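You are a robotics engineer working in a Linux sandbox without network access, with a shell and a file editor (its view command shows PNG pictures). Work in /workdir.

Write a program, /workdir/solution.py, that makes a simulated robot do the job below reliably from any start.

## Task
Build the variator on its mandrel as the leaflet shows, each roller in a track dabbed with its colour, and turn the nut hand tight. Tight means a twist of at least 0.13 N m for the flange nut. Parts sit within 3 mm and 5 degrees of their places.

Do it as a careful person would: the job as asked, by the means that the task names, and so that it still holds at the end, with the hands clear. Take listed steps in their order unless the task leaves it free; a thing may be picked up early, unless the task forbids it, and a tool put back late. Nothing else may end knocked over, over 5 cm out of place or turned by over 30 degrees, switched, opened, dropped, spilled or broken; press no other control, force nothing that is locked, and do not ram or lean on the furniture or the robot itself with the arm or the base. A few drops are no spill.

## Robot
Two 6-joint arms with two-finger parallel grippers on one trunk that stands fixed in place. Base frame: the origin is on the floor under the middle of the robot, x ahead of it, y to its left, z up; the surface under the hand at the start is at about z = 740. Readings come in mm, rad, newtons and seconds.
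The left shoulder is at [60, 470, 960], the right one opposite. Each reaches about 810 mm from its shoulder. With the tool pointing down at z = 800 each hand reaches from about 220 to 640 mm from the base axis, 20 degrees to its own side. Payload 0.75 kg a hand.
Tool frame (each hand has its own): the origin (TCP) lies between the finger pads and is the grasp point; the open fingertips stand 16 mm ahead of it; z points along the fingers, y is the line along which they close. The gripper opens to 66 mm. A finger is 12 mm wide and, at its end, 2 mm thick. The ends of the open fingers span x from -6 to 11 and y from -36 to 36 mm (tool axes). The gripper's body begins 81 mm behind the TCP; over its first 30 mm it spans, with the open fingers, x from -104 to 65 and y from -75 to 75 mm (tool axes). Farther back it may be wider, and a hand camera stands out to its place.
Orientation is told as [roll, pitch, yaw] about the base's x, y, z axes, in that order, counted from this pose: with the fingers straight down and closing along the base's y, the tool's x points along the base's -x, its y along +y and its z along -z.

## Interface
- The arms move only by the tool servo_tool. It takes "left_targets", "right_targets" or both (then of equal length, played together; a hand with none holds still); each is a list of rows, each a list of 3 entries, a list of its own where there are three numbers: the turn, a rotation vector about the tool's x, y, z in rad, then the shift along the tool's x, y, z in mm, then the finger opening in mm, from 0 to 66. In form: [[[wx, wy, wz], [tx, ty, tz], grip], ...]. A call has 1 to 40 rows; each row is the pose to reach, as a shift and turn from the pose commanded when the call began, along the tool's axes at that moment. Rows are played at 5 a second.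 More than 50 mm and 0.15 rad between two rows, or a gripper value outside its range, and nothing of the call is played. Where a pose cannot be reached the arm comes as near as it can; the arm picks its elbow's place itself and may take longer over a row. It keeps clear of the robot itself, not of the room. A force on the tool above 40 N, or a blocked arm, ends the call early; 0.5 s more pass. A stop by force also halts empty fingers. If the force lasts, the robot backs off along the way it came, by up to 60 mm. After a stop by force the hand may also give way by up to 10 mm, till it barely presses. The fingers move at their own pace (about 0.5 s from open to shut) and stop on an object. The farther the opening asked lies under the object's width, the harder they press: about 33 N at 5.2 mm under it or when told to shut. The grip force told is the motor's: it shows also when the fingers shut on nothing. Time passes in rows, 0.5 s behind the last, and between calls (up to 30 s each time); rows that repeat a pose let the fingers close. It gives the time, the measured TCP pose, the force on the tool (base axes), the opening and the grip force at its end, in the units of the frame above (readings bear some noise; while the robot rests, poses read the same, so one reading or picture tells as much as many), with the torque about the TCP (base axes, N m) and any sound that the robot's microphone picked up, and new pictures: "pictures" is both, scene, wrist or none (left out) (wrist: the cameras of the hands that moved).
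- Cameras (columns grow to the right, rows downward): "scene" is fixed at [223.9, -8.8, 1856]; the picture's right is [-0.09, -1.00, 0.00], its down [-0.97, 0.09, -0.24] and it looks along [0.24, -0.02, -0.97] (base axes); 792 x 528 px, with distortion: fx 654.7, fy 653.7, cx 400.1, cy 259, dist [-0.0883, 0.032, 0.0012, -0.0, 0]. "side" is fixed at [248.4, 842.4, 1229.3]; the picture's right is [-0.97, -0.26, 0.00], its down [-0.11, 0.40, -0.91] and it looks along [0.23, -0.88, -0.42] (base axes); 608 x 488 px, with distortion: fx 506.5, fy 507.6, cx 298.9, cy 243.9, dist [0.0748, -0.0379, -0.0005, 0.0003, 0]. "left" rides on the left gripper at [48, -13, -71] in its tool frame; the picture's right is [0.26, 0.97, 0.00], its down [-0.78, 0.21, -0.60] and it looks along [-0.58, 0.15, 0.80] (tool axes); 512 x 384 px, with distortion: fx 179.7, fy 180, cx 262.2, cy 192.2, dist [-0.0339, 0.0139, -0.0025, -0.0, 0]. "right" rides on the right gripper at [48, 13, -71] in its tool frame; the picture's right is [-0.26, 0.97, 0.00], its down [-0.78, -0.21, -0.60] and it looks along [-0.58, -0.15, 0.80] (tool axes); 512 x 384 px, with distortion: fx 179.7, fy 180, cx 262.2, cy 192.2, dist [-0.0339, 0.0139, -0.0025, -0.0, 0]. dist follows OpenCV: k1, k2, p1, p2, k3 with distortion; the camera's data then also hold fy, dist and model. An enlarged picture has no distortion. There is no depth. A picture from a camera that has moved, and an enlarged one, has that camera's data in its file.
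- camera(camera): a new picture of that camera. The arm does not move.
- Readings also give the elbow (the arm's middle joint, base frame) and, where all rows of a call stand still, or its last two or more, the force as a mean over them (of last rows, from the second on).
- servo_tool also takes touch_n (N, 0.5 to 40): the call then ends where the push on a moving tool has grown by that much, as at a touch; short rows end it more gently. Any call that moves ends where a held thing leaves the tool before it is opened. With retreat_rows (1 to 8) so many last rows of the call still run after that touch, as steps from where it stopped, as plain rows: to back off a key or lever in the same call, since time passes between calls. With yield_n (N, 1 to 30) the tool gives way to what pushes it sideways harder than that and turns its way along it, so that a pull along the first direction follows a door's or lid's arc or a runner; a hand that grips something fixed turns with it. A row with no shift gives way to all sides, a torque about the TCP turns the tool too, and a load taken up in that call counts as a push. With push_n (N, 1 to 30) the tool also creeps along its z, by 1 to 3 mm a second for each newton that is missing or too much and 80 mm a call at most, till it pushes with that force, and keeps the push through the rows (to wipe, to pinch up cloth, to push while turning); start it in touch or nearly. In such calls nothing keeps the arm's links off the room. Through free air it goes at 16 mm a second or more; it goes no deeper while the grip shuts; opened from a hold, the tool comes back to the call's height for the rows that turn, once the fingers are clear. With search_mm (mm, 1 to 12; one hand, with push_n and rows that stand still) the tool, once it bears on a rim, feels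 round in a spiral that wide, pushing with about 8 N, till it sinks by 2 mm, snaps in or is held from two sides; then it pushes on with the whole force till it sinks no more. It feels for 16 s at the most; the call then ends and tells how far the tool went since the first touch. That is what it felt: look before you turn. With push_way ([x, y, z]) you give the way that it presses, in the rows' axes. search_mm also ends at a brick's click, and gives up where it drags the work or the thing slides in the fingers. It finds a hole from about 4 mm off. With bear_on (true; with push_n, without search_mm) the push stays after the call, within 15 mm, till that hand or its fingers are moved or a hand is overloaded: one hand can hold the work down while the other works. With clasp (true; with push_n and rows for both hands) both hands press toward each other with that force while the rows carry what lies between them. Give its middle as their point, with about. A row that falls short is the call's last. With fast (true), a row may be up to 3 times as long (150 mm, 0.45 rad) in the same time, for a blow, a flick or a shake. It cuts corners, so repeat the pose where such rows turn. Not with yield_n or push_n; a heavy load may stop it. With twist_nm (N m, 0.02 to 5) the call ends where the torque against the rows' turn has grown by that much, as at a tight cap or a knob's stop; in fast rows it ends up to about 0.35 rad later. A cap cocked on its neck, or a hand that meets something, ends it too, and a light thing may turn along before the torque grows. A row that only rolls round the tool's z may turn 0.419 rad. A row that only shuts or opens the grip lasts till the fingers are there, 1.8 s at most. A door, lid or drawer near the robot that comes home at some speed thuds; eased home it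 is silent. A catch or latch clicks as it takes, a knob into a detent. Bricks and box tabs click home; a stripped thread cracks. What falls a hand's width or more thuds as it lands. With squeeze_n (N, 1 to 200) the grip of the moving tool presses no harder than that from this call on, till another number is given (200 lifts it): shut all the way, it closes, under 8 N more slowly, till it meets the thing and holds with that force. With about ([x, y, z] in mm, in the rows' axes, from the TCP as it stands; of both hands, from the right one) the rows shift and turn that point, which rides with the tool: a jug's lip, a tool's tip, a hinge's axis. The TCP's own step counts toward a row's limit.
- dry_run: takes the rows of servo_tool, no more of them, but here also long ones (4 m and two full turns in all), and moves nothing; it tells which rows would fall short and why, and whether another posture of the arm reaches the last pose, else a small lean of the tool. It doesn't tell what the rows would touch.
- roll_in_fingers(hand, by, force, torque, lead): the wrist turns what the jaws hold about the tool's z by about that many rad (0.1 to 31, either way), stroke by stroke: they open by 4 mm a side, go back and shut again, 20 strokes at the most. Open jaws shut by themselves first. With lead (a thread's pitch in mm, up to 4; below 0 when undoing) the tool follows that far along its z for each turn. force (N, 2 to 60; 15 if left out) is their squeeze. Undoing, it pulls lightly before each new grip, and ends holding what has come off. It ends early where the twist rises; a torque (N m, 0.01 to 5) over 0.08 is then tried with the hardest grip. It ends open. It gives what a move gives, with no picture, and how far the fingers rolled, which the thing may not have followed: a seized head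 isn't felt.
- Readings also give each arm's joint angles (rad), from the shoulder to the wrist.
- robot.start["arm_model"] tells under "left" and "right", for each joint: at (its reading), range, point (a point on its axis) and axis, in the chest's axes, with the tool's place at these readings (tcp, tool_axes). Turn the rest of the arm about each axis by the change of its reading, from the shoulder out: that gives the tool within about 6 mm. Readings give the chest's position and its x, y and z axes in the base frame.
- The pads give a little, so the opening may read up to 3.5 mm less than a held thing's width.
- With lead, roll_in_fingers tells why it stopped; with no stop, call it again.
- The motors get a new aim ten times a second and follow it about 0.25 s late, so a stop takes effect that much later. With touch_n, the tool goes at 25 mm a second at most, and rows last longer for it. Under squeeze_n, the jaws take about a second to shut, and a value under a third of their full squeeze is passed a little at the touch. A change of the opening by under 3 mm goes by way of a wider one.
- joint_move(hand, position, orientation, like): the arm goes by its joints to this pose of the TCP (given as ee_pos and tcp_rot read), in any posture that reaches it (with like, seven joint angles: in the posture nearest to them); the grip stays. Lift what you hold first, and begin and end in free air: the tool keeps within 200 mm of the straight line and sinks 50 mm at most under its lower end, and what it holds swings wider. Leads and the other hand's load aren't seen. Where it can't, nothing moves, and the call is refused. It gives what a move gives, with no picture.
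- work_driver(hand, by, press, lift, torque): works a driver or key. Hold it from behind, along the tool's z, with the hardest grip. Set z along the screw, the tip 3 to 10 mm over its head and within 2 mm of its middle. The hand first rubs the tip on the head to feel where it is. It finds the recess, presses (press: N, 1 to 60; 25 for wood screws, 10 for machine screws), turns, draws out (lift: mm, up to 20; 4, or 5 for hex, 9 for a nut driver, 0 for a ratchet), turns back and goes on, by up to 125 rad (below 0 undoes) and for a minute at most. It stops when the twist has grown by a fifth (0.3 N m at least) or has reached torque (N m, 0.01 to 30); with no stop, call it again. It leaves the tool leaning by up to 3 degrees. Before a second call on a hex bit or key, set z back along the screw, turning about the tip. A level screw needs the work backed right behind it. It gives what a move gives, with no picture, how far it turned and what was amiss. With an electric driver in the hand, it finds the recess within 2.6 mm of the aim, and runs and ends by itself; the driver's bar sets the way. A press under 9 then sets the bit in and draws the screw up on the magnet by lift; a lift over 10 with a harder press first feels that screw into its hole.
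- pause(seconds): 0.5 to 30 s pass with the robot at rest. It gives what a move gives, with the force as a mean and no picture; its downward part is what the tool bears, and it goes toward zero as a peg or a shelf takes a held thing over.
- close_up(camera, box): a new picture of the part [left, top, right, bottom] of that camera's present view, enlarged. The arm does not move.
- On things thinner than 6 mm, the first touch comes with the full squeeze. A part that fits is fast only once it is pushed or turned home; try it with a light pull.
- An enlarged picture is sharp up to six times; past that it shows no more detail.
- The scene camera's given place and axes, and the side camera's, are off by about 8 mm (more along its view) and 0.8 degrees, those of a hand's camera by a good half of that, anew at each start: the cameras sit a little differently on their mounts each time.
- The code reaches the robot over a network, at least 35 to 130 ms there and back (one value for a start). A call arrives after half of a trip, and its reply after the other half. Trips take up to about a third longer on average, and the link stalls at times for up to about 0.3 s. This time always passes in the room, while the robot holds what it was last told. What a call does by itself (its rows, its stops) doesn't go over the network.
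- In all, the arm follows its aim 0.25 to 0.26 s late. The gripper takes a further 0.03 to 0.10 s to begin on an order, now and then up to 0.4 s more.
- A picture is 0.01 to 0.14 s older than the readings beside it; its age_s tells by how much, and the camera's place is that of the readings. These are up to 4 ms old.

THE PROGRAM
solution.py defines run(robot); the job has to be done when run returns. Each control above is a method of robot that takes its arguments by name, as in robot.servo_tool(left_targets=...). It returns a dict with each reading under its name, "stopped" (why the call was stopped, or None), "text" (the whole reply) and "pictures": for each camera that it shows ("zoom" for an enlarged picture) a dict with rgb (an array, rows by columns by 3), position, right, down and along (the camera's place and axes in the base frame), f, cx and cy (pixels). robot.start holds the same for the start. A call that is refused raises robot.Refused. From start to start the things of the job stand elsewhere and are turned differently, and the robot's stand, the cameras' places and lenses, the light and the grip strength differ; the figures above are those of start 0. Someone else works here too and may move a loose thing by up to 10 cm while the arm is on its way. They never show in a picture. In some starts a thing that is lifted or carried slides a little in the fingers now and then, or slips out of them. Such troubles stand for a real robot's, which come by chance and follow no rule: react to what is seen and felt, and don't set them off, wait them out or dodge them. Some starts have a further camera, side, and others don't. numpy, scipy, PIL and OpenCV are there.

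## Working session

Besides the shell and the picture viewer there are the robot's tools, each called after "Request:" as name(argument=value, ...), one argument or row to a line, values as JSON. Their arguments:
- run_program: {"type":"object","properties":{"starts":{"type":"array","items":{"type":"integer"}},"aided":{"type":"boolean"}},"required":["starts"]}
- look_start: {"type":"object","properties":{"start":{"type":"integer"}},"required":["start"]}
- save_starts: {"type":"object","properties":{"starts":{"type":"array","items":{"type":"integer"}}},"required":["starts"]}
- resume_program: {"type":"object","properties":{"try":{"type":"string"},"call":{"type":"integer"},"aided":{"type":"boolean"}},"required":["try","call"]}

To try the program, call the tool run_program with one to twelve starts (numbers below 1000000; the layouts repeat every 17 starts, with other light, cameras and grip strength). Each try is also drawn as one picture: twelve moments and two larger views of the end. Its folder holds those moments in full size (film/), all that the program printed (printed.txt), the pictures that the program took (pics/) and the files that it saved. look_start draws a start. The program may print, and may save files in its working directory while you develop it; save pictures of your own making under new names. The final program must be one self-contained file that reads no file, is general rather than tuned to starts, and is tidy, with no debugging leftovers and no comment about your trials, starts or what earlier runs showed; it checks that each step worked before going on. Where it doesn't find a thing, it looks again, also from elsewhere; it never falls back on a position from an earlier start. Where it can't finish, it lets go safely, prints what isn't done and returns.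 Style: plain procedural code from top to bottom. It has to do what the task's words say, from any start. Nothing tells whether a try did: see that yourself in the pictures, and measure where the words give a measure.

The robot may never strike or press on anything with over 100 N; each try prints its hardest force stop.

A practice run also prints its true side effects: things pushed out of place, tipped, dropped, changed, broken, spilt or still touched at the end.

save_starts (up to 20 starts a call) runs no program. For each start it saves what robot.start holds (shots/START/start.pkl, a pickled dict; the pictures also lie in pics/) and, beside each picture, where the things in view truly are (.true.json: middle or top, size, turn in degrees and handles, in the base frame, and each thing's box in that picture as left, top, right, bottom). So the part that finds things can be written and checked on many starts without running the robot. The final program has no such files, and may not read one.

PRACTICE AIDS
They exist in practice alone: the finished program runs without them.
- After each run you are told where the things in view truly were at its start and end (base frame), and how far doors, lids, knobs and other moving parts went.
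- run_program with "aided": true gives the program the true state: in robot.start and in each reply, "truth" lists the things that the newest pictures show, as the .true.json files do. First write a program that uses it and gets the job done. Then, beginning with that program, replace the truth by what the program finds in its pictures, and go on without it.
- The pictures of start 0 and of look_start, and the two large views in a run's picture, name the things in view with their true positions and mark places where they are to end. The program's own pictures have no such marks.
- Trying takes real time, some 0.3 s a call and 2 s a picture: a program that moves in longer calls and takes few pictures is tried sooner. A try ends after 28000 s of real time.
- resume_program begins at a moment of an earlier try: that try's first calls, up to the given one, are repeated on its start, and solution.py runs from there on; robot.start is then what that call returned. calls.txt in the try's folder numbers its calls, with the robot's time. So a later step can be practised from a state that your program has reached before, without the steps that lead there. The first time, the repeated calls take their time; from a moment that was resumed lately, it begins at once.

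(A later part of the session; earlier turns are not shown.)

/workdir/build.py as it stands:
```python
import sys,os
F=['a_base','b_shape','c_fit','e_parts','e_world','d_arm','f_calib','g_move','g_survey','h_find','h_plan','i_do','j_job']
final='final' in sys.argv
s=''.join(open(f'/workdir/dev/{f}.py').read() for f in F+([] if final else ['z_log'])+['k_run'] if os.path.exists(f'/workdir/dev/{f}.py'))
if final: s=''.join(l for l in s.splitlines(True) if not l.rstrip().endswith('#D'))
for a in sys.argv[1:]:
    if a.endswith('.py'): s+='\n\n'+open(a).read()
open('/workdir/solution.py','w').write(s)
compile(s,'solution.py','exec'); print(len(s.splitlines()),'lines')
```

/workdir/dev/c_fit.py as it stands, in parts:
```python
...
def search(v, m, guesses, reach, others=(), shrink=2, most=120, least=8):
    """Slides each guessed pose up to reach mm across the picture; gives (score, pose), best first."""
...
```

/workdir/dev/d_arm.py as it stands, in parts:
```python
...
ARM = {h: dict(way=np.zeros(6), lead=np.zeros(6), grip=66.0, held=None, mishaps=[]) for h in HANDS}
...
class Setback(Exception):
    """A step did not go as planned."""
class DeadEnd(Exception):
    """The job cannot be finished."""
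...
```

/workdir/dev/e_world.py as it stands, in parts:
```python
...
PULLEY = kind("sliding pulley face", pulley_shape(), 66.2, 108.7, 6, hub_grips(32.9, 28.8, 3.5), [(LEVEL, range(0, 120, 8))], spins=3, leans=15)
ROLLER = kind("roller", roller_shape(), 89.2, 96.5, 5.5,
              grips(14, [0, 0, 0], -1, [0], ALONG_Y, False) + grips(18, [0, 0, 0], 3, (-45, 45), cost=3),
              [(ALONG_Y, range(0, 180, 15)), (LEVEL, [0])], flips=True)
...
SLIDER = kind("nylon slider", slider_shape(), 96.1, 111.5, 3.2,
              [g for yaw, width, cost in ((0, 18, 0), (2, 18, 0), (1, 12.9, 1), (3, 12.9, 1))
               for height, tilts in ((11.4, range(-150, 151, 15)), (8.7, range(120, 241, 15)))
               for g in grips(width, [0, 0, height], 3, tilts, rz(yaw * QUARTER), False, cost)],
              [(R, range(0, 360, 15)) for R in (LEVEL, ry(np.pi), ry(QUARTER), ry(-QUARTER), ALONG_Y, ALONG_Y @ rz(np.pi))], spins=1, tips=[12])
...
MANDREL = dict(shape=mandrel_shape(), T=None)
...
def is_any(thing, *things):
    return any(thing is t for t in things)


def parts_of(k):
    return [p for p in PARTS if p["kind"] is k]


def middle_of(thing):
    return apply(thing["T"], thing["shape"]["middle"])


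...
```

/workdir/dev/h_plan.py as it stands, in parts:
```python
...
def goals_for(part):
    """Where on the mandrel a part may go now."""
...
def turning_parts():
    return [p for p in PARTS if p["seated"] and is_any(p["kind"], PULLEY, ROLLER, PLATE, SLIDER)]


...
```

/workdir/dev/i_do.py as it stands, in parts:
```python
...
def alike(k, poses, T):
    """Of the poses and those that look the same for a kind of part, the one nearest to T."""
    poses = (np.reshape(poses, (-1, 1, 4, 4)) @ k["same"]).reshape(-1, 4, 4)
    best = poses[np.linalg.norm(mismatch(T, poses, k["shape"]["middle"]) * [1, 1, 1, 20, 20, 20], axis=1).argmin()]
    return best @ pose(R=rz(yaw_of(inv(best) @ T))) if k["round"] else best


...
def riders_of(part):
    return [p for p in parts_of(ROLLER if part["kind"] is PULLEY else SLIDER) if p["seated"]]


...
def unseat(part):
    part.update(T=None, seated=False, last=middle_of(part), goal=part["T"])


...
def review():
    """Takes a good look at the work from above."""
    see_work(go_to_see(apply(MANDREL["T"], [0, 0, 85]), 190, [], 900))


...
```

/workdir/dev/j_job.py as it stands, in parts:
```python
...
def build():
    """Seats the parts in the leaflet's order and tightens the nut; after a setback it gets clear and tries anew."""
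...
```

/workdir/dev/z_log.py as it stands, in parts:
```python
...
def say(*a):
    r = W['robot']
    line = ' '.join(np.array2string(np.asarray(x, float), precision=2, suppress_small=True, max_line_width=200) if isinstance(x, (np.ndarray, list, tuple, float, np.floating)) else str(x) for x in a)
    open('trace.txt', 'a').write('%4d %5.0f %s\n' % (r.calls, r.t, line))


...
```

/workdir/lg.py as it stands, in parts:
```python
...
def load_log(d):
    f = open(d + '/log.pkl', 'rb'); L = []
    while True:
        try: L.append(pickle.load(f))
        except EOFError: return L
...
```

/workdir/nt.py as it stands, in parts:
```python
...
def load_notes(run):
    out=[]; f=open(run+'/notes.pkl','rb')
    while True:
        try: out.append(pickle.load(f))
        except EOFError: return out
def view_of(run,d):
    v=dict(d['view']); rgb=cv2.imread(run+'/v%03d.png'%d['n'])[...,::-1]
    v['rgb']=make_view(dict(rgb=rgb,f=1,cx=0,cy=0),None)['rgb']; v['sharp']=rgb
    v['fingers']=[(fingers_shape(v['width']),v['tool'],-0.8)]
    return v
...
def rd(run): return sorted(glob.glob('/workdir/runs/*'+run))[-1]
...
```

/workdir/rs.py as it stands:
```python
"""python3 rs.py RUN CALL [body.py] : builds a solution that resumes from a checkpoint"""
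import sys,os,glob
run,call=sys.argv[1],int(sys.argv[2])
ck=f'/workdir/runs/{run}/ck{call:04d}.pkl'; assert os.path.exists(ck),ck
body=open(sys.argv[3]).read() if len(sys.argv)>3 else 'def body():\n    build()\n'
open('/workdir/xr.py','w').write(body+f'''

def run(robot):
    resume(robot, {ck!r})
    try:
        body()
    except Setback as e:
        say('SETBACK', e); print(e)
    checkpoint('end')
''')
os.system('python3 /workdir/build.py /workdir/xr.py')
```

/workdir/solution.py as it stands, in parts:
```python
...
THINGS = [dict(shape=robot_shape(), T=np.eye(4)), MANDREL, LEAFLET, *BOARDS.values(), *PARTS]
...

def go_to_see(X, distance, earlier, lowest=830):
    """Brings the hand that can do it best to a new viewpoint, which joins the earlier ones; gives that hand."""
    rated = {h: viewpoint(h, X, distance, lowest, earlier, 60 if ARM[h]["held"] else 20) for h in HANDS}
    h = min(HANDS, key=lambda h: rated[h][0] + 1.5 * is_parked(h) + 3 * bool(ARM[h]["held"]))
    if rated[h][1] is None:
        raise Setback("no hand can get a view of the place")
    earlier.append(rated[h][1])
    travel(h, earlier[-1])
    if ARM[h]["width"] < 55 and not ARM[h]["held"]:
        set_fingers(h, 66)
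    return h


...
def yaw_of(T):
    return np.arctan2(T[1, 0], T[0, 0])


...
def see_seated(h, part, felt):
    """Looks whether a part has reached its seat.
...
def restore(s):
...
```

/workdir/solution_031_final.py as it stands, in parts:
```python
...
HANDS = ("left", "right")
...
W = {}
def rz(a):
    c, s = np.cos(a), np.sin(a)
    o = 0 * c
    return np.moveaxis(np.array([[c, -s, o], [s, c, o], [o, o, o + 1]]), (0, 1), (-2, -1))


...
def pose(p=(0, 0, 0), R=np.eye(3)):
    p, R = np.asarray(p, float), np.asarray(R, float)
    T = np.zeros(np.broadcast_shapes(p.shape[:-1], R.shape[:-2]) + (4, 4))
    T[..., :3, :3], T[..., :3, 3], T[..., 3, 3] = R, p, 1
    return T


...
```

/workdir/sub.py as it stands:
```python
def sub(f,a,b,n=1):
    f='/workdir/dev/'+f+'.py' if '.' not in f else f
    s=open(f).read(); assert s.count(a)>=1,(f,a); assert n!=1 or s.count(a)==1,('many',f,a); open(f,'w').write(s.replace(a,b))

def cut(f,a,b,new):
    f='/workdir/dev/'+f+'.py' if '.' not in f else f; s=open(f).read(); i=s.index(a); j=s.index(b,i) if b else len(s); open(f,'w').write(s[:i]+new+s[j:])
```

Request:
run_program(
  starts=[134,135,140,143],
  aided=true,
)

```text
start 134: the program ran to its end; ended at 505 s after 356 calls; force stops 0; side effects: none; picture: runs/036_start134/film.png
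truly, at the start (base frame, mm): variator mandrel middle [463.0, 112.0, 809.0], turned -90.0 degrees; copper shim middle [367.0, 480.0, 758.0], turned -94.0 degrees; pulley boss middle [308.0, 34.0, 763.0], turned -38.0 degrees; red restrictor ring middle [357.0, 341.0, 759.0], turned -94.0 degrees; sliding pulley face middle [514.0, 310.0, 771.0], turned -5.0 degrees; yellow roller middle [362.0, -94.0, 758.0], turned 180.0 degrees; blue roller middle [407.0, -94.0, 758.0], turned 180.0 degrees; yellow roller middle [362.0, -142.0, 758.0], turned 180.0 degrees; blue roller middle [407.0, -142.0, 758.0], turned 180.0 degrees; yellow roller middle [362.0, -190.0, 758.0], turned 180.0 degrees; blue roller middle [407.0, -190.0, 758.0], turned 180.0 degrees; ramp plate middle [389.0, -338.0, 749.0], turned 144.0 degrees; nylon slider middle [332.0, -151.0, 756.0], turned -169.0 degrees; nylon slider middle [288.0, -85.0, 747.0], turned -79.0 degrees; nylon slider middle [414.0, 11.0, 747.0], turned 60.0 degrees; starter gear middle [512.0, -232.0, 758.0], turned -90.0 degrees
truly, at the end (base frame, mm): variator mandrel middle [463.0, 112.0, 809.0], turned -90.0 degrees; copper shim middle [463.0, 112.0, 802.0], turned -75.0 degrees; pulley boss middle [463.0, 112.0, 826.0], turned 9.0 degrees; red restrictor ring middle [463.0, 112.0, 805.0], turned -75.0 degrees; sliding pulley face middle [464.0, 112.0, 829.0], turned 82.0 degrees; yellow roller middle [494.0, 107.0, 829.0], turned 172.0 degrees; blue roller middle [475.0, 84.0, 829.0], turned 112.0 degrees; yellow roller middle [446.0, 88.0, 829.0], turned 52.0 degrees; blue roller middle [407.0, -142.0, 758.0], turned 180.0 degrees; yellow roller middle [362.0, -190.0, 758.0], turned 180.0 degrees; blue roller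 middle [407.0, -190.0, 758.0], turned 180.0 degrees; ramp plate middle [389.0, -338.0, 749.0], turned 144.0 degrees; nylon slider middle [332.0, -151.0, 756.0], turned -169.0 degrees; nylon slider middle [288.0, -85.0, 747.0], turned -79.0 degrees; nylon slider middle [414.0, 11.0, 747.0], turned 60.0 degrees; starter gear middle [512.0, -232.0, 758.0], turned -90.0 degrees
Stopped: experiment over
Traceback (most recent call last):
  File "solution.py", line 2471, in run
    build()
    ~~~~~^^
  File "solution.py", line 2353, in build
    advance(k)
    ~~~~~~~^^^
  File "solution.py", line 2488, in advance
    raise DeadEnd("experiment over")
<run_path>.DeadEnd: experiment over
Not done: roller, roller, roller, ramp plate, nylon slider, nylon slider, nylon slider, starter gear, washer, flange nut, tightening the nut

start 135: the program ran to its end; ended at 431 s after 308 calls; force stops 0; side effects: none; picture: runs/036_start135/film.png
truly, at the start (base frame, mm): variator mandrel middle [529.0, -37.0, 809.0], turned -68.0 degrees; copper shim middle [392.0, 278.0, 758.0], turned -89.0 degrees; pulley boss middle [393.0, 352.0, 763.0], turned -21.0 degrees; red restrictor ring middle [394.0, 138.0, 759.0], turned -89.0 degrees; sliding pulley face middle [564.0, 267.0, 771.0], turned -99.0 degrees; yellow roller middle [329.0, -241.0, 758.0], turned -175.0 degrees; blue roller middle [374.0, -237.0, 758.0], turned -175.0 degrees; yellow roller middle [333.0, -289.0, 758.0], turned -175.0 degrees; blue roller middle [378.0, -285.0, 758.0], turned -175.0 degrees; yellow roller middle [337.0, -337.0, 758.0], turned -175.0 degrees; blue roller middle [382.0, -333.0, 758.0], turned -175.0 degrees; ramp plate middle [616.0, -336.0, 754.0], turned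 -79.0 degrees; nylon slider middle [567.0, -184.0, 756.0], turned 102.0 degrees; nylon slider middle [413.0, -63.0, 747.0], turned -64.0 degrees; nylon slider middle [366.0, -135.0, 747.0], turned -112.0 degrees; starter gear middle [490.0, -366.0, 758.0], turned -85.0 degrees
truly, at the end (base frame, mm): variator mandrel middle [529.0, -37.0, 809.0], turned -68.0 degrees; copper shim middle [530.0, -37.0, 802.0], turned 141.0 degrees; pulley boss middle [529.0, -37.0, 826.0], turned -170.0 degrees; red restrictor ring middle [530.0, -38.0, 805.0], turned -84.0 degrees; sliding pulley face middle [530.0, -37.0, 829.0], turned 159.0 degrees; yellow roller middle [500.0, -42.0, 829.0], turned 8.0 degrees; blue roller middle [518.0, -65.0, 829.0], turned 69.0 degrees; yellow roller middle [540.0, -9.0, 829.0], turned 69.0 degrees; blue roller middle [378.0, -285.0, 758.0], turned -175.0 degrees; yellow roller middle [337.0, -337.0, 758.0], turned -175.0 degrees; blue roller middle [382.0, -333.0, 758.0], turned -175.0 degrees; ramp plate middle [616.0, -336.0, 754.0], turned -79.0 degrees; nylon slider middle [567.0, -184.0, 756.0], turned 102.0 degrees; nylon slider middle [413.0, -63.0, 747.0], turned -64.0 degrees; nylon slider middle [366.0, -135.0, 747.0], turned -112.0 degrees; starter gear middle [490.0, -366.0, 758.0], turned -85.0 degrees
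Stopped: experiment over
Traceback (most recent call last):
  File "solution.py", line 2471, in run
    build()
    ~~~~~^^
  File "solution.py", line 2353, in build
    advance(k)
    ~~~~~~~^^^
  File "solution.py", line 2488, in advance
    raise DeadEnd("experiment over")
<run_path>.DeadEnd: experiment over
Not done: roller, roller, roller, ramp plate, nylon slider, nylon slider, nylon slider, starter gear, washer, flange nut, tightening the nut

start 140: the program ran to its end; ended at 504 s after 339 calls; force stops 0; side effects: none; picture: runs/036_start140/film.png
truly, at the start (base frame, mm): variator mandrel middle [529.0, 77.0, 809.0], turned -177.0 degrees; copper shim middle [435.0, 386.0, 758.0], turned -97.0 degrees; pulley boss middle [475.0, -26.0, 763.0], turned 99.0 degrees; red restrictor ring middle [417.0, 248.0, 759.0], turned -97.0 degrees; sliding pulley face middle [541.0, 361.0, 772.0], turned -119.0 degrees; yellow roller middle [379.0, -126.0, 758.0], turned 175.0 degrees; blue roller middle [424.0, -131.0, 758.0], turned 175.0 degrees; yellow roller middle [374.0, -174.0, 758.0], turned 175.0 degrees; blue roller middle [419.0, -178.0, 758.0], turned 175.0 degrees; yellow roller middle [370.0, -222.0, 758.0], turned 175.0 degrees; blue roller middle [414.0, -226.0, 758.0], turned 175.0 degrees; ramp plate middle [605.0, -108.0, 756.0], turned 96.0 degrees; nylon slider middle [602.0, -249.0, 756.0], turned -78.0 degrees; nylon slider middle [363.0, -51.0, 747.0], turned -5.0 degrees; nylon slider middle [695.0, -230.0, 747.0], turned -29.0 degrees; starter gear middle [514.0, -278.0, 758.0], turned -95.0 degrees
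truly, at the end (base frame, mm): variator mandrel middle [528.0, 78.0, 809.0], turned -176.0 degrees; copper shim middle [528.0, 78.0, 802.0], turned -150.0 degrees; pulley boss middle [528.0, 78.0, 826.0], turned 173.0 degrees; red restrictor ring middle [528.0, 78.0, 805.0], turned -120.0 degrees; sliding pulley face middle [528.0, 78.0, 829.0], turned -94.0 degrees; yellow roller middle [541.0, 52.0, 829.0], turned 116.0 degrees; blue roller middle [557.0, 76.0, 829.0], turned 176.0 degrees; yellow roller middle [374.0, -174.0, 758.0], turned 175.0 degrees; blue roller middle [511.0, 53.0, 829.0], turned 52.0 degrees; yellow roller middle [370.0, -222.0, 758.0], turned 175.0 degrees; blue roller middle [414.0, -226.0, 758.0], turned 175.0 degrees; ramp plate middle [605.0, -108.0, 756.0], turned 96.0 degrees; nylon slider middle [602.0, -249.0, 756.0], turned -78.0 degrees; nylon slider middle [363.0, -51.0, 747.0], turned -5.0 degrees; nylon slider middle [695.0, -230.0, 747.0], turned -29.0 degrees; starter gear middle [514.0, -278.0, 758.0], turned -95.0 degrees
Stopped: experiment over
Traceback (most recent call last):
  File "solution.py", line 2471, in run
    build()
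    ~~~~~^^
  File "solution.py", line 2353, in build
    advance(k)
    ~~~~~~~^^^
  File "solution.py", line 2488, in advance
    raise DeadEnd("experiment over")
<run_path>.DeadEnd: experiment over
Not done: roller, roller, roller, ramp plate, nylon slider, nylon slider, nylon slider, starter gear, washer, flange nut, tightening the nut

start 143: the program ran to its end; ended at 444 s after 325 calls; force stops 0; side effects: none; picture: runs/036_start143/film.png
truly, at the start (base frame, mm): variator mandrel middle [505.0, 27.0, 809.0], turned -99.0 degrees; copper shim middle [353.0, 382.0, 758.0], turned -90.0 degrees; pulley boss middle [418.0, 454.0, 763.0], turned -46.0 degrees; red restrictor ring middle [353.0, 242.0, 759.0], turned -90.0 degrees; sliding pulley face middle [454.0, 187.0, 768.0], turned -98.0 degrees; yellow roller middle [332.0, -148.0, 758.0], turned -176.0 degrees; blue roller middle [377.0, -144.0, 758.0], turned -176.0 degrees; yellow roller middle [335.0, -195.0, 758.0], turned -176.0 degrees; blue roller middle [380.0, -192.0, 758.0], turned -176.0 degrees; yellow roller middle [338.0, -243.0, 758.0], turned -176.0 degrees; blue roller middle [383.0, -240.0, 758.0], turned -176.0 degrees; ramp plate middle [480.0, -165.0, 764.0], turned -86.0 degrees; nylon slider middle [649.0, -277.0, 747.0], turned 1.0 degrees; nylon slider middle [610.0, -183.0, 747.0], turned 62.0 degrees; nylon slider middle [548.0, -307.0, 756.0], turned 67.0 degrees; starter gear middle [491.0, -275.0, 758.0], turned -86.0 degrees
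truly, at the end (base frame, mm): variator mandrel middle [505.0, 27.0, 809.0], turned -99.0 degrees; copper shim middle [505.0, 27.0, 802.0], turned 58.0 degrees; pulley boss middle [505.0, 27.0, 826.0], turned -56.0 degrees; red restrictor ring middle [505.0, 26.0, 805.0], turned -47.0 degrees; sliding pulley face middle [505.0, 27.0, 829.0], turned -157.0 degrees; yellow roller middle [494.0, 54.0, 829.0], turned -67.0 degrees; blue roller middle [476.0, 31.0, 829.0], turned -7.0 degrees; yellow roller middle [487.0, 3.0, 829.0], turned 55.0 degrees; blue roller middle [380.0, -192.0, 758.0], turned -176.0 degrees; yellow roller middle [338.0, -243.0, 758.0], turned -176.0 degrees; blue roller middle [383.0, -240.0, 758.0], turned -176.0 degrees; ramp plate middle [480.0, -165.0, 764.0], turned -86.0 degrees; nylon slider middle [649.0, -277.0, 747.0], turned 1.0 degrees; nylon slider middle [610.0, -183.0, 747.0], turned 62.0 degrees; nylon slider middle [547.0, -307.0, 756.0], turned 67.0 degrees; starter gear middle [491.0, -275.0, 758.0], turned -86.0 degrees
Stopped: experiment over
Traceback (most recent call last):
  File "solution.py", line 2471, in run
    build()
    ~~~~~^^
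  File "solution.py", line 2353, in build
    advance(k)
    ~~~~~~~^^^
  File "solution.py", line 2488, in advance
    raise DeadEnd("experiment over")
<run_path>.DeadEnd: experiment over
Not done: roller, roller, roller, ramp plate, nylon slider, nylon slider, nylon slider, starter gear, washer, flange nut, tightening the nut
```

```bash
cd /workdir; for s in 134 135 140 143; do echo == $s; sed -n '/LIFTED/,$p' runs/036_start$s/trace.txt | grep -E "LIFTED|STILL|SETBACK|MOVE|PUT|tracks|seated|left|examine" | cut -c1-170 | head -24; done; cat > /tmp/c7.py <<'E'
import sys,glob; sys.path.insert(0,'/workdir')
from nt import *
for run in sorted(glob.glob('/workdir/runs/036_start*')):
    L=load_log(run); out=[]
    for i,d in enumerate(L):
        if d['tag']=='servo_tool':
            for h in HANDS:
                rows=d['args'].get(h+'_targets')
                if rows and abs(rows[-1][2]-17.4)<0.01 and i and L[i-1]['tag']=='servo_tool' and L[i-1]['args'].get(h+'_targets',[[0,0,5]])[-1][2]==0:
                    z=[L[j][h+'_ee_pos'][2] for j in (i-2,i-1,i)]
                    out.append('%.1f/%.0f up%.1f then%.1f'%(d[h+'_width'],d[h+'_grasp_force'],z[1]-z[0],z[2]-z[1]))
    print(run[-12:],' | '.join(out))
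E
python3 /tmp/c7.py
```

```text
== 134
 306   430 LIFTED
 309   433 STILL SEATED
 312   436 tracks [-1.29  1.11 -1.14  0.93 -1.42  0.93] [-0.02  1.01 -1.26  0.   -0.02 -0.04]
 312   436 MOVE roller None 19.35 0 None
 312   436 spin left 47.59 of 47.59
 325   457 MOVE roller right 13.1 1 26
 334   475 PUT roller right True 13.38 2 17.4
 348   492   left 2.2 lift 2
 353   497 seated roller v98 0.86
== 135
 253   363 LIFTED
 256   366 STILL SEATED
 259   370 tracks [-1.17  0.7  -1.27  1.04 -0.9   1.05] [ 0.02  0.1   0.06  0.05 -0.88  0.94]
 259   370 MOVE roller right 16.2 1 26
 267   381 PUT roller right True 15.88 2 22
 289   409   left 7.32 lift 2
 300   420   left 2.75 lift 2
 305   424 seated roller v96 0.68
== 140
== 143
 270   368 LIFTED
 273   371 STILL SEATED
 276   375 tracks [-1.38  0.84 -1.45  0.97 -1.35  0.59] [-0.1  -0.11 -1.01  0.8  -0.14 -0.04]
 276   375 MOVE roller None 18.06 0 None
 289   398 MOVE roller right 12.06 1 26
 297   409 PUT roller right True 12.31 3 17.4
 317   432   left 0.96 lift 3
 322   436 seated roller v96 0.61
036_start134 17.6/0 up-0.1 then1.3 | 17.9/0 up0.4 then0.3 | 17.9/0 up1.3 then0.1
036_start135 17.7/0 up0.3 then0.7 | 17.5/0 up0.2 then0.7
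036_start140 17.9/0 up0.3 then0.2
036_start143 17.7/0 up0.2 then2.1 | 17.8/0 up0.8 then1.0 | 17.8/0 up1.0 then0.3
```

```bash
cd /workdir; cat > /tmp/body.py <<'E'
_advance = advance


def advance(k):
    face = parts_of(PULLEY)[0]
    if face["seated"] and face.get("counted") is not None and len(riders_of(face)) >= 3:
        raise Setback("experiment over") if False else DeadEnd("over")
    if W["time"] > 800:
        raise DeadEnd("too long")
    return _advance(k)


def body():
    face = parts_of(PULLEY)[0]
    extra = [p for p in parts_of(ROLLER) if p["T"] is None and p["goal"] is not None]
    for p in extra:
        p.update(T=p["goal"], seated=True)
    try:
        review()
        say("NOT LIFTED, FORCING")
        face.update(counted=None, aboard=riders_of(face))
        for part in turning_parts():
            unseat(part)
    except Setback as e:
        say("SETBACK", e)
    try:
        build()
    except DeadEnd as e:
        print(e)
E
python3 rs.py 035_start160 273 /tmp/body.py
```

```text
2518 lines
```

Request:
resume_program(
  try="035_start160",
  call=273,
)

```text
start 160: the program ran to its end; ended at 1117 s after 338 calls; force stops 0; side effects: none; picture: runs/037_start160/film.png
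truly, at the start (base frame, mm): variator mandrel middle [505.0, 27.0, 809.0], turned -99.0 degrees; copper shim middle [353.0, 382.0, 758.0], turned -90.0 degrees; pulley boss middle [418.0, 454.0, 763.0], turned -46.0 degrees; red restrictor ring middle [353.0, 242.0, 759.0], turned -90.0 degrees; sliding pulley face middle [454.0, 187.0, 768.0], turned -98.0 degrees; yellow roller middle [332.0, -148.0, 758.0], turned -176.0 degrees; blue roller middle [377.0, -144.0, 758.0], turned -176.0 degrees; yellow roller middle [335.0, -195.0, 758.0], turned -176.0 degrees; blue roller middle [380.0, -192.0, 758.0], turned -176.0 degrees; yellow roller middle [338.0, -243.0, 758.0], turned -176.0 degrees; blue roller middle [383.0, -240.0, 758.0], turned -176.0 degrees; ramp plate middle [480.0, -165.0, 764.0], turned -86.0 degrees; nylon slider middle [649.0, -277.0, 747.0], turned 1.0 degrees; nylon slider middle [610.0, -183.0, 747.0], turned 62.0 degrees; nylon slider middle [548.0, -307.0, 756.0], turned 67.0 degrees; starter gear middle [491.0, -275.0, 758.0], turned -86.0 degrees
truly, at the end (base frame, mm): variator mandrel middle [505.0, 27.0, 809.0], turned -99.0 degrees; copper shim middle [505.0, 27.0, 802.0], turned 30.0 degrees; pulley boss middle [505.0, 27.0, 826.0], turned 0.0 degrees; red restrictor ring middle [505.0, 28.0, 805.0], turned -89.0 degrees; sliding pulley face middle [505.0, 27.0, 829.0], turned -89.0 degrees; yellow roller middle [475.0, 27.0, 829.0], turned -179.0 degrees; blue roller middle [490.0, 1.0, 829.0], turned 60.0 degrees; yellow roller middle [335.0, -195.0, 758.0], turned -176.0 degrees; blue roller middle [380.0, -192.0, 758.0], turned -176.0 degrees; yellow roller middle [338.0, -243.0, 758.0], turned -176.0 degrees;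 blue roller middle [383.0, -240.0, 758.0], turned -176.0 degrees; ramp plate middle [480.0, -165.0, 764.0], turned -86.0 degrees; nylon slider middle [649.0, -277.0, 747.0], turned 1.0 degrees; nylon slider middle [610.0, -183.0, 747.0], turned 62.0 degrees; nylon slider middle [548.0, -307.0, 756.0], turned 67.0 degrees; starter gear middle [491.0, -275.0, 758.0], turned -86.0 degrees
too long
```

```bash
cd /workdir; grep -vE "settled|crept|  off|turned by" runs/037_start160/trace.txt | cut -c1-150 | head -70
```

```text
 275   388 work mandrel v1 0.71
 275   388 work sliding pulley face v1 0.09
 275   388 work sliding pulley face v1 0.11
 275   388 SETBACK the sliding pulley face has left its seat
 275   388 CHECKPOINT sliding pulley face cpu 1.08
 277   390 work mandrel v2 0.56
 282   401   firm 0.11 [-0.41 -0.06  0.64  0.39 -1.06 -2.81] [[ 0.3   0.54 -0.78]
 [ 0.03 -0.64 -0.77]]
 282   401 seated sliding pulley face v4 0.31
 284   406   firm 0.12 [ 3.59 -3.07  0.61  0.25 -0.89 -0.07] [[ 0.62  0.15 -0.77]
 [ 0.3   0.54 -0.78]
 [ 0.03 -0.64 -0.77]]
 284   406 seated sliding pulley face v5 0.22
 286   411 examine perch sliding pulley face v6 0.71
 289   434 examine perch2 sliding pulley face v7 [0.72 0.67]
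 289   434 CHECKPOINT sliding pulley face cpu 27.35
 289   434 MOVE sliding pulley face left 11.66 1 44.9
 291   442 loose sliding pulley face v8 0.73
 291   442   moved [-0.21  0.38  0.83 -0.01  0.17 -0.02]
 310   464   closed 33.5 for 32.9
 311   465 SETBACK stopped in row 5 (left hand): the held thing left the tool; the commanded pose is now the measured one
 314   469 CHECKPOINT sliding pulley face cpu 27.96
 317   473 examine perch sliding pulley face v9 0.33
 319   491 work mandrel v10 0.5
 360   516 map sliding pulley face v 0.11
 362   526 examine sliding pulley face v43 [0.09]
 364   528 examine sliding pulley face v44 [0.06]
 367   539 examine sliding pulley face v45 [0.06]
 369   544 examine sliding pulley face v46 [0.08]
 371   549 examine sliding pulley face v47 [0.02]
 374   560 examine sliding pulley face v48 [0.11]
 376   562 examine sliding pulley face v49 [0.1]
 376   562 map v 0
 378   565 examine roller v50 [0.43]
 380   567 examine roller v51 [0.43]
 383   579 examine roller v52 [0.19]
 385   581 examine roller v53 [0.36]
 388   590 examine roller v54 [0.31]
 390   594 examine roller v55 [0.35]
 392   597 examine roller v56 [0.31]
 394   601 examine roller v57 [0.34]
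 397   612 examine roller v58 [0.42]
 399   616 examine roller v59 [0.15]
 401   619 examine roller v60 [0.51]
 403   623 examine2 roller v61 [0.3  0.42]
 406   634 examine roller v62 [0.27]
 408   636 examine perch sliding pulley face v63 0.12
 411   658 examine perch sliding pulley face v64 0.07
 414   681 examine perch sliding pulley face v65 0.07
 416   696 examine perch sliding pulley face v66 0.27
 418   712 examine perch sliding pulley face v67 0.35
 420   729 examine perch2 sliding pulley face v68 [0.09 0.12]
 422   736 work mandrel v69 0.52
 464   764 map sliding pulley face v 0.12
 466   774 examine sliding pulley face v102 [0.1]
 468   776 examine sliding pulley face v103 [0.08]
 471   788 examine sliding pulley face v104 [0.07]
 473   792 examine sliding pulley face v105 [0.08]
 475   797 examine sliding pulley face v106 [0.4]
 478   809 examine sliding pulley face v107 [0.1]
 480   811 examine sliding pulley face v108 [0.1]
 480   811 map v 0
 482   814 examine roller v109 [0.26]
 484   816 examine roller v110 [0.33]
 487   827 examine roller v111 [0.17]
 489   830 examine roller v112 [0.41]
 492   839 examine roller v113 [0.35]
 494   842 examine roller v114 [0.36]
 496   846 examine roller v115 [0.34]
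 498   848 examine roller v116 [0.19]
```

```bash
cd /workdir; cat > /tmp/ed13.py <<'E'
import sys; sys.path.insert(0,'/workdir')
from sub import sub,cut
sub('i_do','''        starts += [T for _, T in search(views[0], m, starts[:1], 2.5, solids, shrink)]
''','''        turns = [goal @ pose(R=rz(a)) for a in np.radians(range(0, 120, 5) if k is PULLEY and not felt else [0])]
        starts += [T for _, T in search(views[0], m, turns, 2.5, solids, shrink)[:3]]
''')
sub('i_do','''    part.update(in_hand=in_hand, grip=grip, width=ARM[h]["width"], origin=middle_of(part), goal=None, unseen=0)
''','''    part.update(in_hand=in_hand, grip=grip, width=ARM[h]["width"], origin=middle_of(part), goal=None, unseen=0)
    if np.linalg.norm((middle_of(part) - MANDREL["T"][:3, 3])[:2]) < 15 and not is_any(part["kind"], ROLLER, SLIDER):
        # A part that is stuck on the shaft may slip from the fingers into its seat.
        part["goal"] = alike(part["kind"], goals_for(part), part["T"])
''')
E
python3 /tmp/ed13.py; sed -n '/^def search/,/^def /p' dev/c_fit.py | head -50; python3 build.py; sed -n 1,40p nt.py
```

```text
def search(v, m, guesses, reach, others=(), shrink=2, most=120, least=8):
    """Slides each guessed pose up to reach mm across the picture; gives (score, pose), best first."""
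    found = []
    maps = edge_maps(v, shrink)
    for T in guesses:
        X, D = seen_edges(v, m, T, others)
        if len(X) < least:
            continue
        k = np.linspace(0, len(X) - 1, min(most, len(X))).astype(int)
        u, n, depth = edge_lines(v, apply(T, X[k]), D[k] @ T[:3, :3].T)
        r = int(min(reach * v["f"] / np.median(depth) / shrink, 90)) + 1
        if ("padded", shrink, r) not in v:
            v["padded", shrink, r] = np.pad(maps, ((0, 0), (r + 1, r + 1), (r + 1, r + 1)))
        padded = v["padded", shrink, r]
        total = np.zeros((2 * r + 1, 2 * r + 1), np.float32)
        way = np.round(np.arctan2(n[:, 1], n[:, 0]) * 8 / np.pi).astype(int) % 8
        for w, (x, y) in zip(way, np.round((u + 0.5) / shrink - 0.5).astype(int) + 1):
            total += padded[w, y:y + 2 * r + 1, x:x + 2 * r + 1]
        y, x = np.unravel_index(total.argmax(), total.shape)
        middle = apply(T, m["middle"])
        to = project(v, middle)[0] + np.array([x - r, y - r]) * shrink
        found.append((total[y, x] / len(k), shifted(T, slide(v, middle, to))))
    return sorted(found, key=lambda f: -f[0])


def slide(v, X, u):
2482 lines
"""python3 nt.py rundir tagprefix [cols w] [n1,n2..] -> pics/m.png : the notes of a run, with the fitted edges drawn"""
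from dv import *
def load_notes(run):
    out=[]; f=open(run+'/notes.pkl','rb')
    while True:
        try: out.append(pickle.load(f))
        except EOFError: return out
def view_of(run,d):
    v=dict(d['view']); rgb=cv2.imread(run+'/v%03d.png'%d['n'])[...,::-1]
    v['rgb']=make_view(dict(rgb=rgb,f=1,cx=0,cy=0),None)['rgb']; v['sharp']=rgb
    v['fingers']=[(fingers_shape(v['width']),v['tool'],-0.8)]
    return v
def sheet(ims,cols,w,out='/workdir/pics/m.png'):
    h=w*3//4; ims=[cv2.resize(i,(w,h),interpolation=cv2.INTER_AREA) for i in ims]
    ims+=[np.zeros((h,w,3),np.uint8)]*(-len(ims)%cols)
    cv2.imwrite(out,np.vstack([np.hstack(ims[k:k+cols]) for k in range(0,len(ims),cols)]))
def drawn(run,d,marks=True):
    v=view_of(run,d); v['name']=''
    items=[(THINGS[i]['shape'],T) for i,T in d['items']]
    rest=[(t['shape'],T) for t,T in zip(THINGS,d['things']) if T is not None and all(np.linalg.norm(T[:3,3]-U[:3,3])>6 or t['shape'] is not m for m,U in items)]
    im=np.ascontiguousarray(v['sharp'][...,::-1])
    for m,T in items*marks:
        X,D=seen_edges(v,m,T,rest+[it for it in items if it[1] is not T])
        if len(X)==0: continue
        u,n,_=edge_lines(v,apply(T,X),D@T[:3,:3].T); o,w=match_edges(v,u,n,1.0)
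        for p,ww in zip(u,w): cv2.circle(im,tuple((p*16).astype(int)),18,(0,255,0) if ww>0.4 else (255,0,255),-1,cv2.LINE_AA,4)
    cv2.putText(im,'%s %d %s %s'%(run.split('start')[-1],d['n'],d['tag'][:22],np.round(np.max(d['score']),2)),(3,22),0,0.8,(0,0,255),2)
    return im
exec(open('/workdir/dev/z_log.py').read().split('def say')[0])
def rd(run): return sorted(glob.glob('/workdir/runs/*'+run))[-1]
def load_ck(run,k=-1):
    restore(pickle.load(open(sorted(glob.glob(run+'/ck*.pkl'))[k],'rb')))
def log_views(run,ns=None):
    V={}
    for d in load_log(run):
        if d['tag']!='close_up': take_in(d); continue
        n=int(d['files']['zoom'][1:4])
        if ns is None or n in ns:
            p=dict(d['pictures']['zoom'],rgb=cv2.imread(run+'/'+d['files']['zoom'])[...,::-1]); V[n]=dict(hand_view(d['args']['camera'],p),n=n,sharp=p['rgb'],name=str(n))
    return V
```

```bash
cd /workdir; cat > /tmp/t20.py <<'E'
import sys; sys.path.insert(0,'/workdir')
import nt
from nt import *
G=see_seated.__globals__
run=rd('037_start160'); restore(pickle.load(open(run+'/ck0314.pkl','rb')))
N={d['n']:d for d in load_notes(run)}
face=parts_of(PULLEY)[0]
face['T']=pickle.load(open(run+'/ck0289.pkl','rb'))['things'][[t is face for t in THINGS].index(True)]['T']
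face['goal']=alike(PULLEY,goals_for(face),face['T']); face['T']=None
vs=iter([view_of(run,N[n]) for n in (9,10,66)])
G['look']=lambda *a:next(vs); G['go_to_see']=lambda *a:'left'; G['say']=print; G['note']=lambda tag,v,i,s,**k:print(tag,s)
see_seated('left',face,False); print(face['seated'], face['T'] is not None and np.degrees(yaw_of(face['T'])))
E
timeout 100 python3 /tmp/t20.py 2>&1 | tail -12
python3 build.py final; python3 - <<'E'
import ast,builtins,re
s=open('/workdir/solution.py').read(); t=ast.parse(s)
defs=set(dir(builtins)); uses={}
for n in ast.walk(t):
    if isinstance(n,(ast.FunctionDef,ast.ClassDef)): defs.add(n.name)
    if isinstance(n,ast.arg): defs.add(n.arg)
    if isinstance(n,ast.alias): defs.add((n.asname or n.name).split('.')[0])
    if isinstance(n,ast.ExceptHandler) and n.name: defs.add(n.name)
    if isinstance(n,ast.Name):
        if isinstance(n.ctx,ast.Store): defs.add(n.id)
        else: uses[n.id]=uses.get(n.id,0)+1
print('undefined',[u for u in uses if u not in defs])
print('unused',[d for d in defs-set(dir(builtins)) if d not in uses])
print([l for l in s.splitlines() if re.search(r'\bopen\(|pickle|say\(|note\(|#D|truth',l)])
E
```

```text
  firm 0.6627229828058356 [ 0.39  0.27 -0.11  0.15  0.08 79.18] [array([ 0.49, -0.43, -0.76]), array([ 0.53, -0.48, -0.7 ])]
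seated sliding pulley face 0.6627229828058356
  off [ 0.39  0.27 -0.11  0.15  0.08 79.18]
True 145.09354934798162
2365 lines
undefined []
unused ['_', 'run', 'setback', 'SIGN']
[]
```

```bash
cd /workdir; grep -n "SIGN" dev/*.py *.py | grep -v "^solution" | head; python3 - <<'E'
import sys; sys.path.insert(0,'/workdir')
from sub import sub
sub('j_job','''        except Setback as setback:
            say("SETBACK", setback)  #D
''','''        except Setback:
            say("SETBACK", __import__("sys").exc_info()[1])  #D
''')
E
sed -n 1,87p dev/a_base.py
```

```text
dev/a_base.py:12:SIGN = {"left": np.array([-1, 1, 1, -1, 1, -1]), "right": np.ones(6)}
import numpy as np
import cv2
from scipy.optimize import lsq_linear
from scipy.spatial.transform import Rotation

cv2.setNumThreads(1)
UP = np.array([0.0, 0.0, 1.0])
DOWN = np.diag([-1.0, 1.0, -1.0])
TABLE = 740.0
HANDS = ("left", "right")
SHOULDER = {"left": np.array([60.0, 470.0, 960.0]), "right": np.array([60.0, -470.0, 960.0])}
SIGN = {"left": np.array([-1, 1, 1, -1, 1, -1]), "right": np.ones(6)}
UPPER, CRANK, FORE, HAND = 305.85, 0.19595, 300.0, 199.75
W = {}


def rz(a):
    c, s = np.cos(a), np.sin(a)
    o = 0 * c
    return np.moveaxis(np.array([[c, -s, o], [s, c, o], [o, o, o + 1]]), (0, 1), (-2, -1))


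def ry(a):
    c, s = np.cos(a), np.sin(a)
    o = 0 * c
    return np.moveaxis(np.array([[c, o, s], [o, o + 1, o], [-s, o, c]]), (0, 1), (-2, -1))


def turn(v):
    return cv2.Rodrigues(np.array(v, float))[0]


def rotvec(R):
    return Rotation.from_matrix(R).as_rotvec()


def pose(p=(0, 0, 0), R=np.eye(3)):
    p, R = np.asarray(p, float), np.asarray(R, float)
    T = np.zeros(np.broadcast_shapes(p.shape[:-1], R.shape[:-2]) + (4, 4))
    T[..., :3, :3], T[..., :3, 3], T[..., 3, 3] = R, p, 1
    return T


def inv(T):
    R = np.swapaxes(T[..., :3, :3], -1, -2)
    return pose(-(R @ T[..., :3, 3:])[..., 0], R)


def apply(T, X):
    return np.asarray(X, float) @ T[:3, :3].T + T[:3, 3]


def shifted(T, d):
    return pose(T[..., :3, 3] + d, T[..., :3, :3])


def unit(v):
    return v / (np.linalg.norm(v, axis=-1, keepdims=True) + 1e-12)


def wrap(a, period=2 * np.pi):
    return (a + period / 2) % period - period / 2


def tool_axes(yaw, tilt):
    """Fingers down, turned by yaw, their tips then swung by tilt away from the hand camera."""
    return rz(yaw) @ ry(-tilt) @ DOWN


def forward(h, q):
    A = rz(q[..., 0])
    B = A @ ry(q[..., 1] + q[..., 2])
    R = B @ rz(q[..., 3]) @ ry(q[..., 4]) @ rz(q[..., 5])
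    p = SHOULDER[h] + UPPER * (A @ ry(q[..., 1] + CRANK))[..., 2] + FORE * B[..., 2] + HAND * R[..., 2]
    return pose(p, R)


def inverse(h, T):
    """Joint angles for tool poses; a pose out of reach gives a straight elbow."""
    w = T[..., :3, 3] - HAND * T[..., :3, 2] - SHOULDER[h]
    r = np.hypot(w[..., 0], w[..., 1])
    bend = np.arccos(np.clip((r * r + w[..., 2] ** 2 - UPPER ** 2 - FORE ** 2) / (2 * UPPER * FORE), -1, 1))
    q0 = np.arctan2(w[..., 1], w[..., 0])
    q1 = np.arctan2(r, w[..., 2]) - np.arctan2(FORE * np.sin(bend), UPPER + FORE * np.cos(bend)) - CRANK
    M = np.swapaxes(rz(q0) @ ry(q1 + bend + CRANK), -1, -2) @ T[..., :3, :3]
    return np.stack([q0, q1, bend + CRANK, np.arctan2(M[..., 1, 2], M[..., 0, 2]),
                     np.arccos(np.clip(M[..., 2, 2], -1, 1)), np.arctan2(M[..., 2, 1], -M[..., 2, 0])], -1)
```

```bash
cd /workdir; sed -i '/^SIGN = /d' dev/a_base.py; python3 build.py final; grep -c SIGN solution.py; python3 -c "
import runpy; m=runpy.run_path('solution.py'); print(m['run'], m['PATIENCE'])"; rm -rf dev_bak_038; cp -r dev dev_bak_038; cp solution.py solution_038_final.py; python3 -c "print([(s,s%17) for s in (170,171,172,173,174,176,177,179,180,181,183,184)])"
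```

```text
2364 lines
0
<function run at 0x7fa87315c7c0> 3600
[(170, 0), (171, 1), (172, 2), (173, 3), (174, 4), (176, 6), (177, 7), (179, 9), (180, 10), (181, 11), (183, 13), (184, 14)]
```

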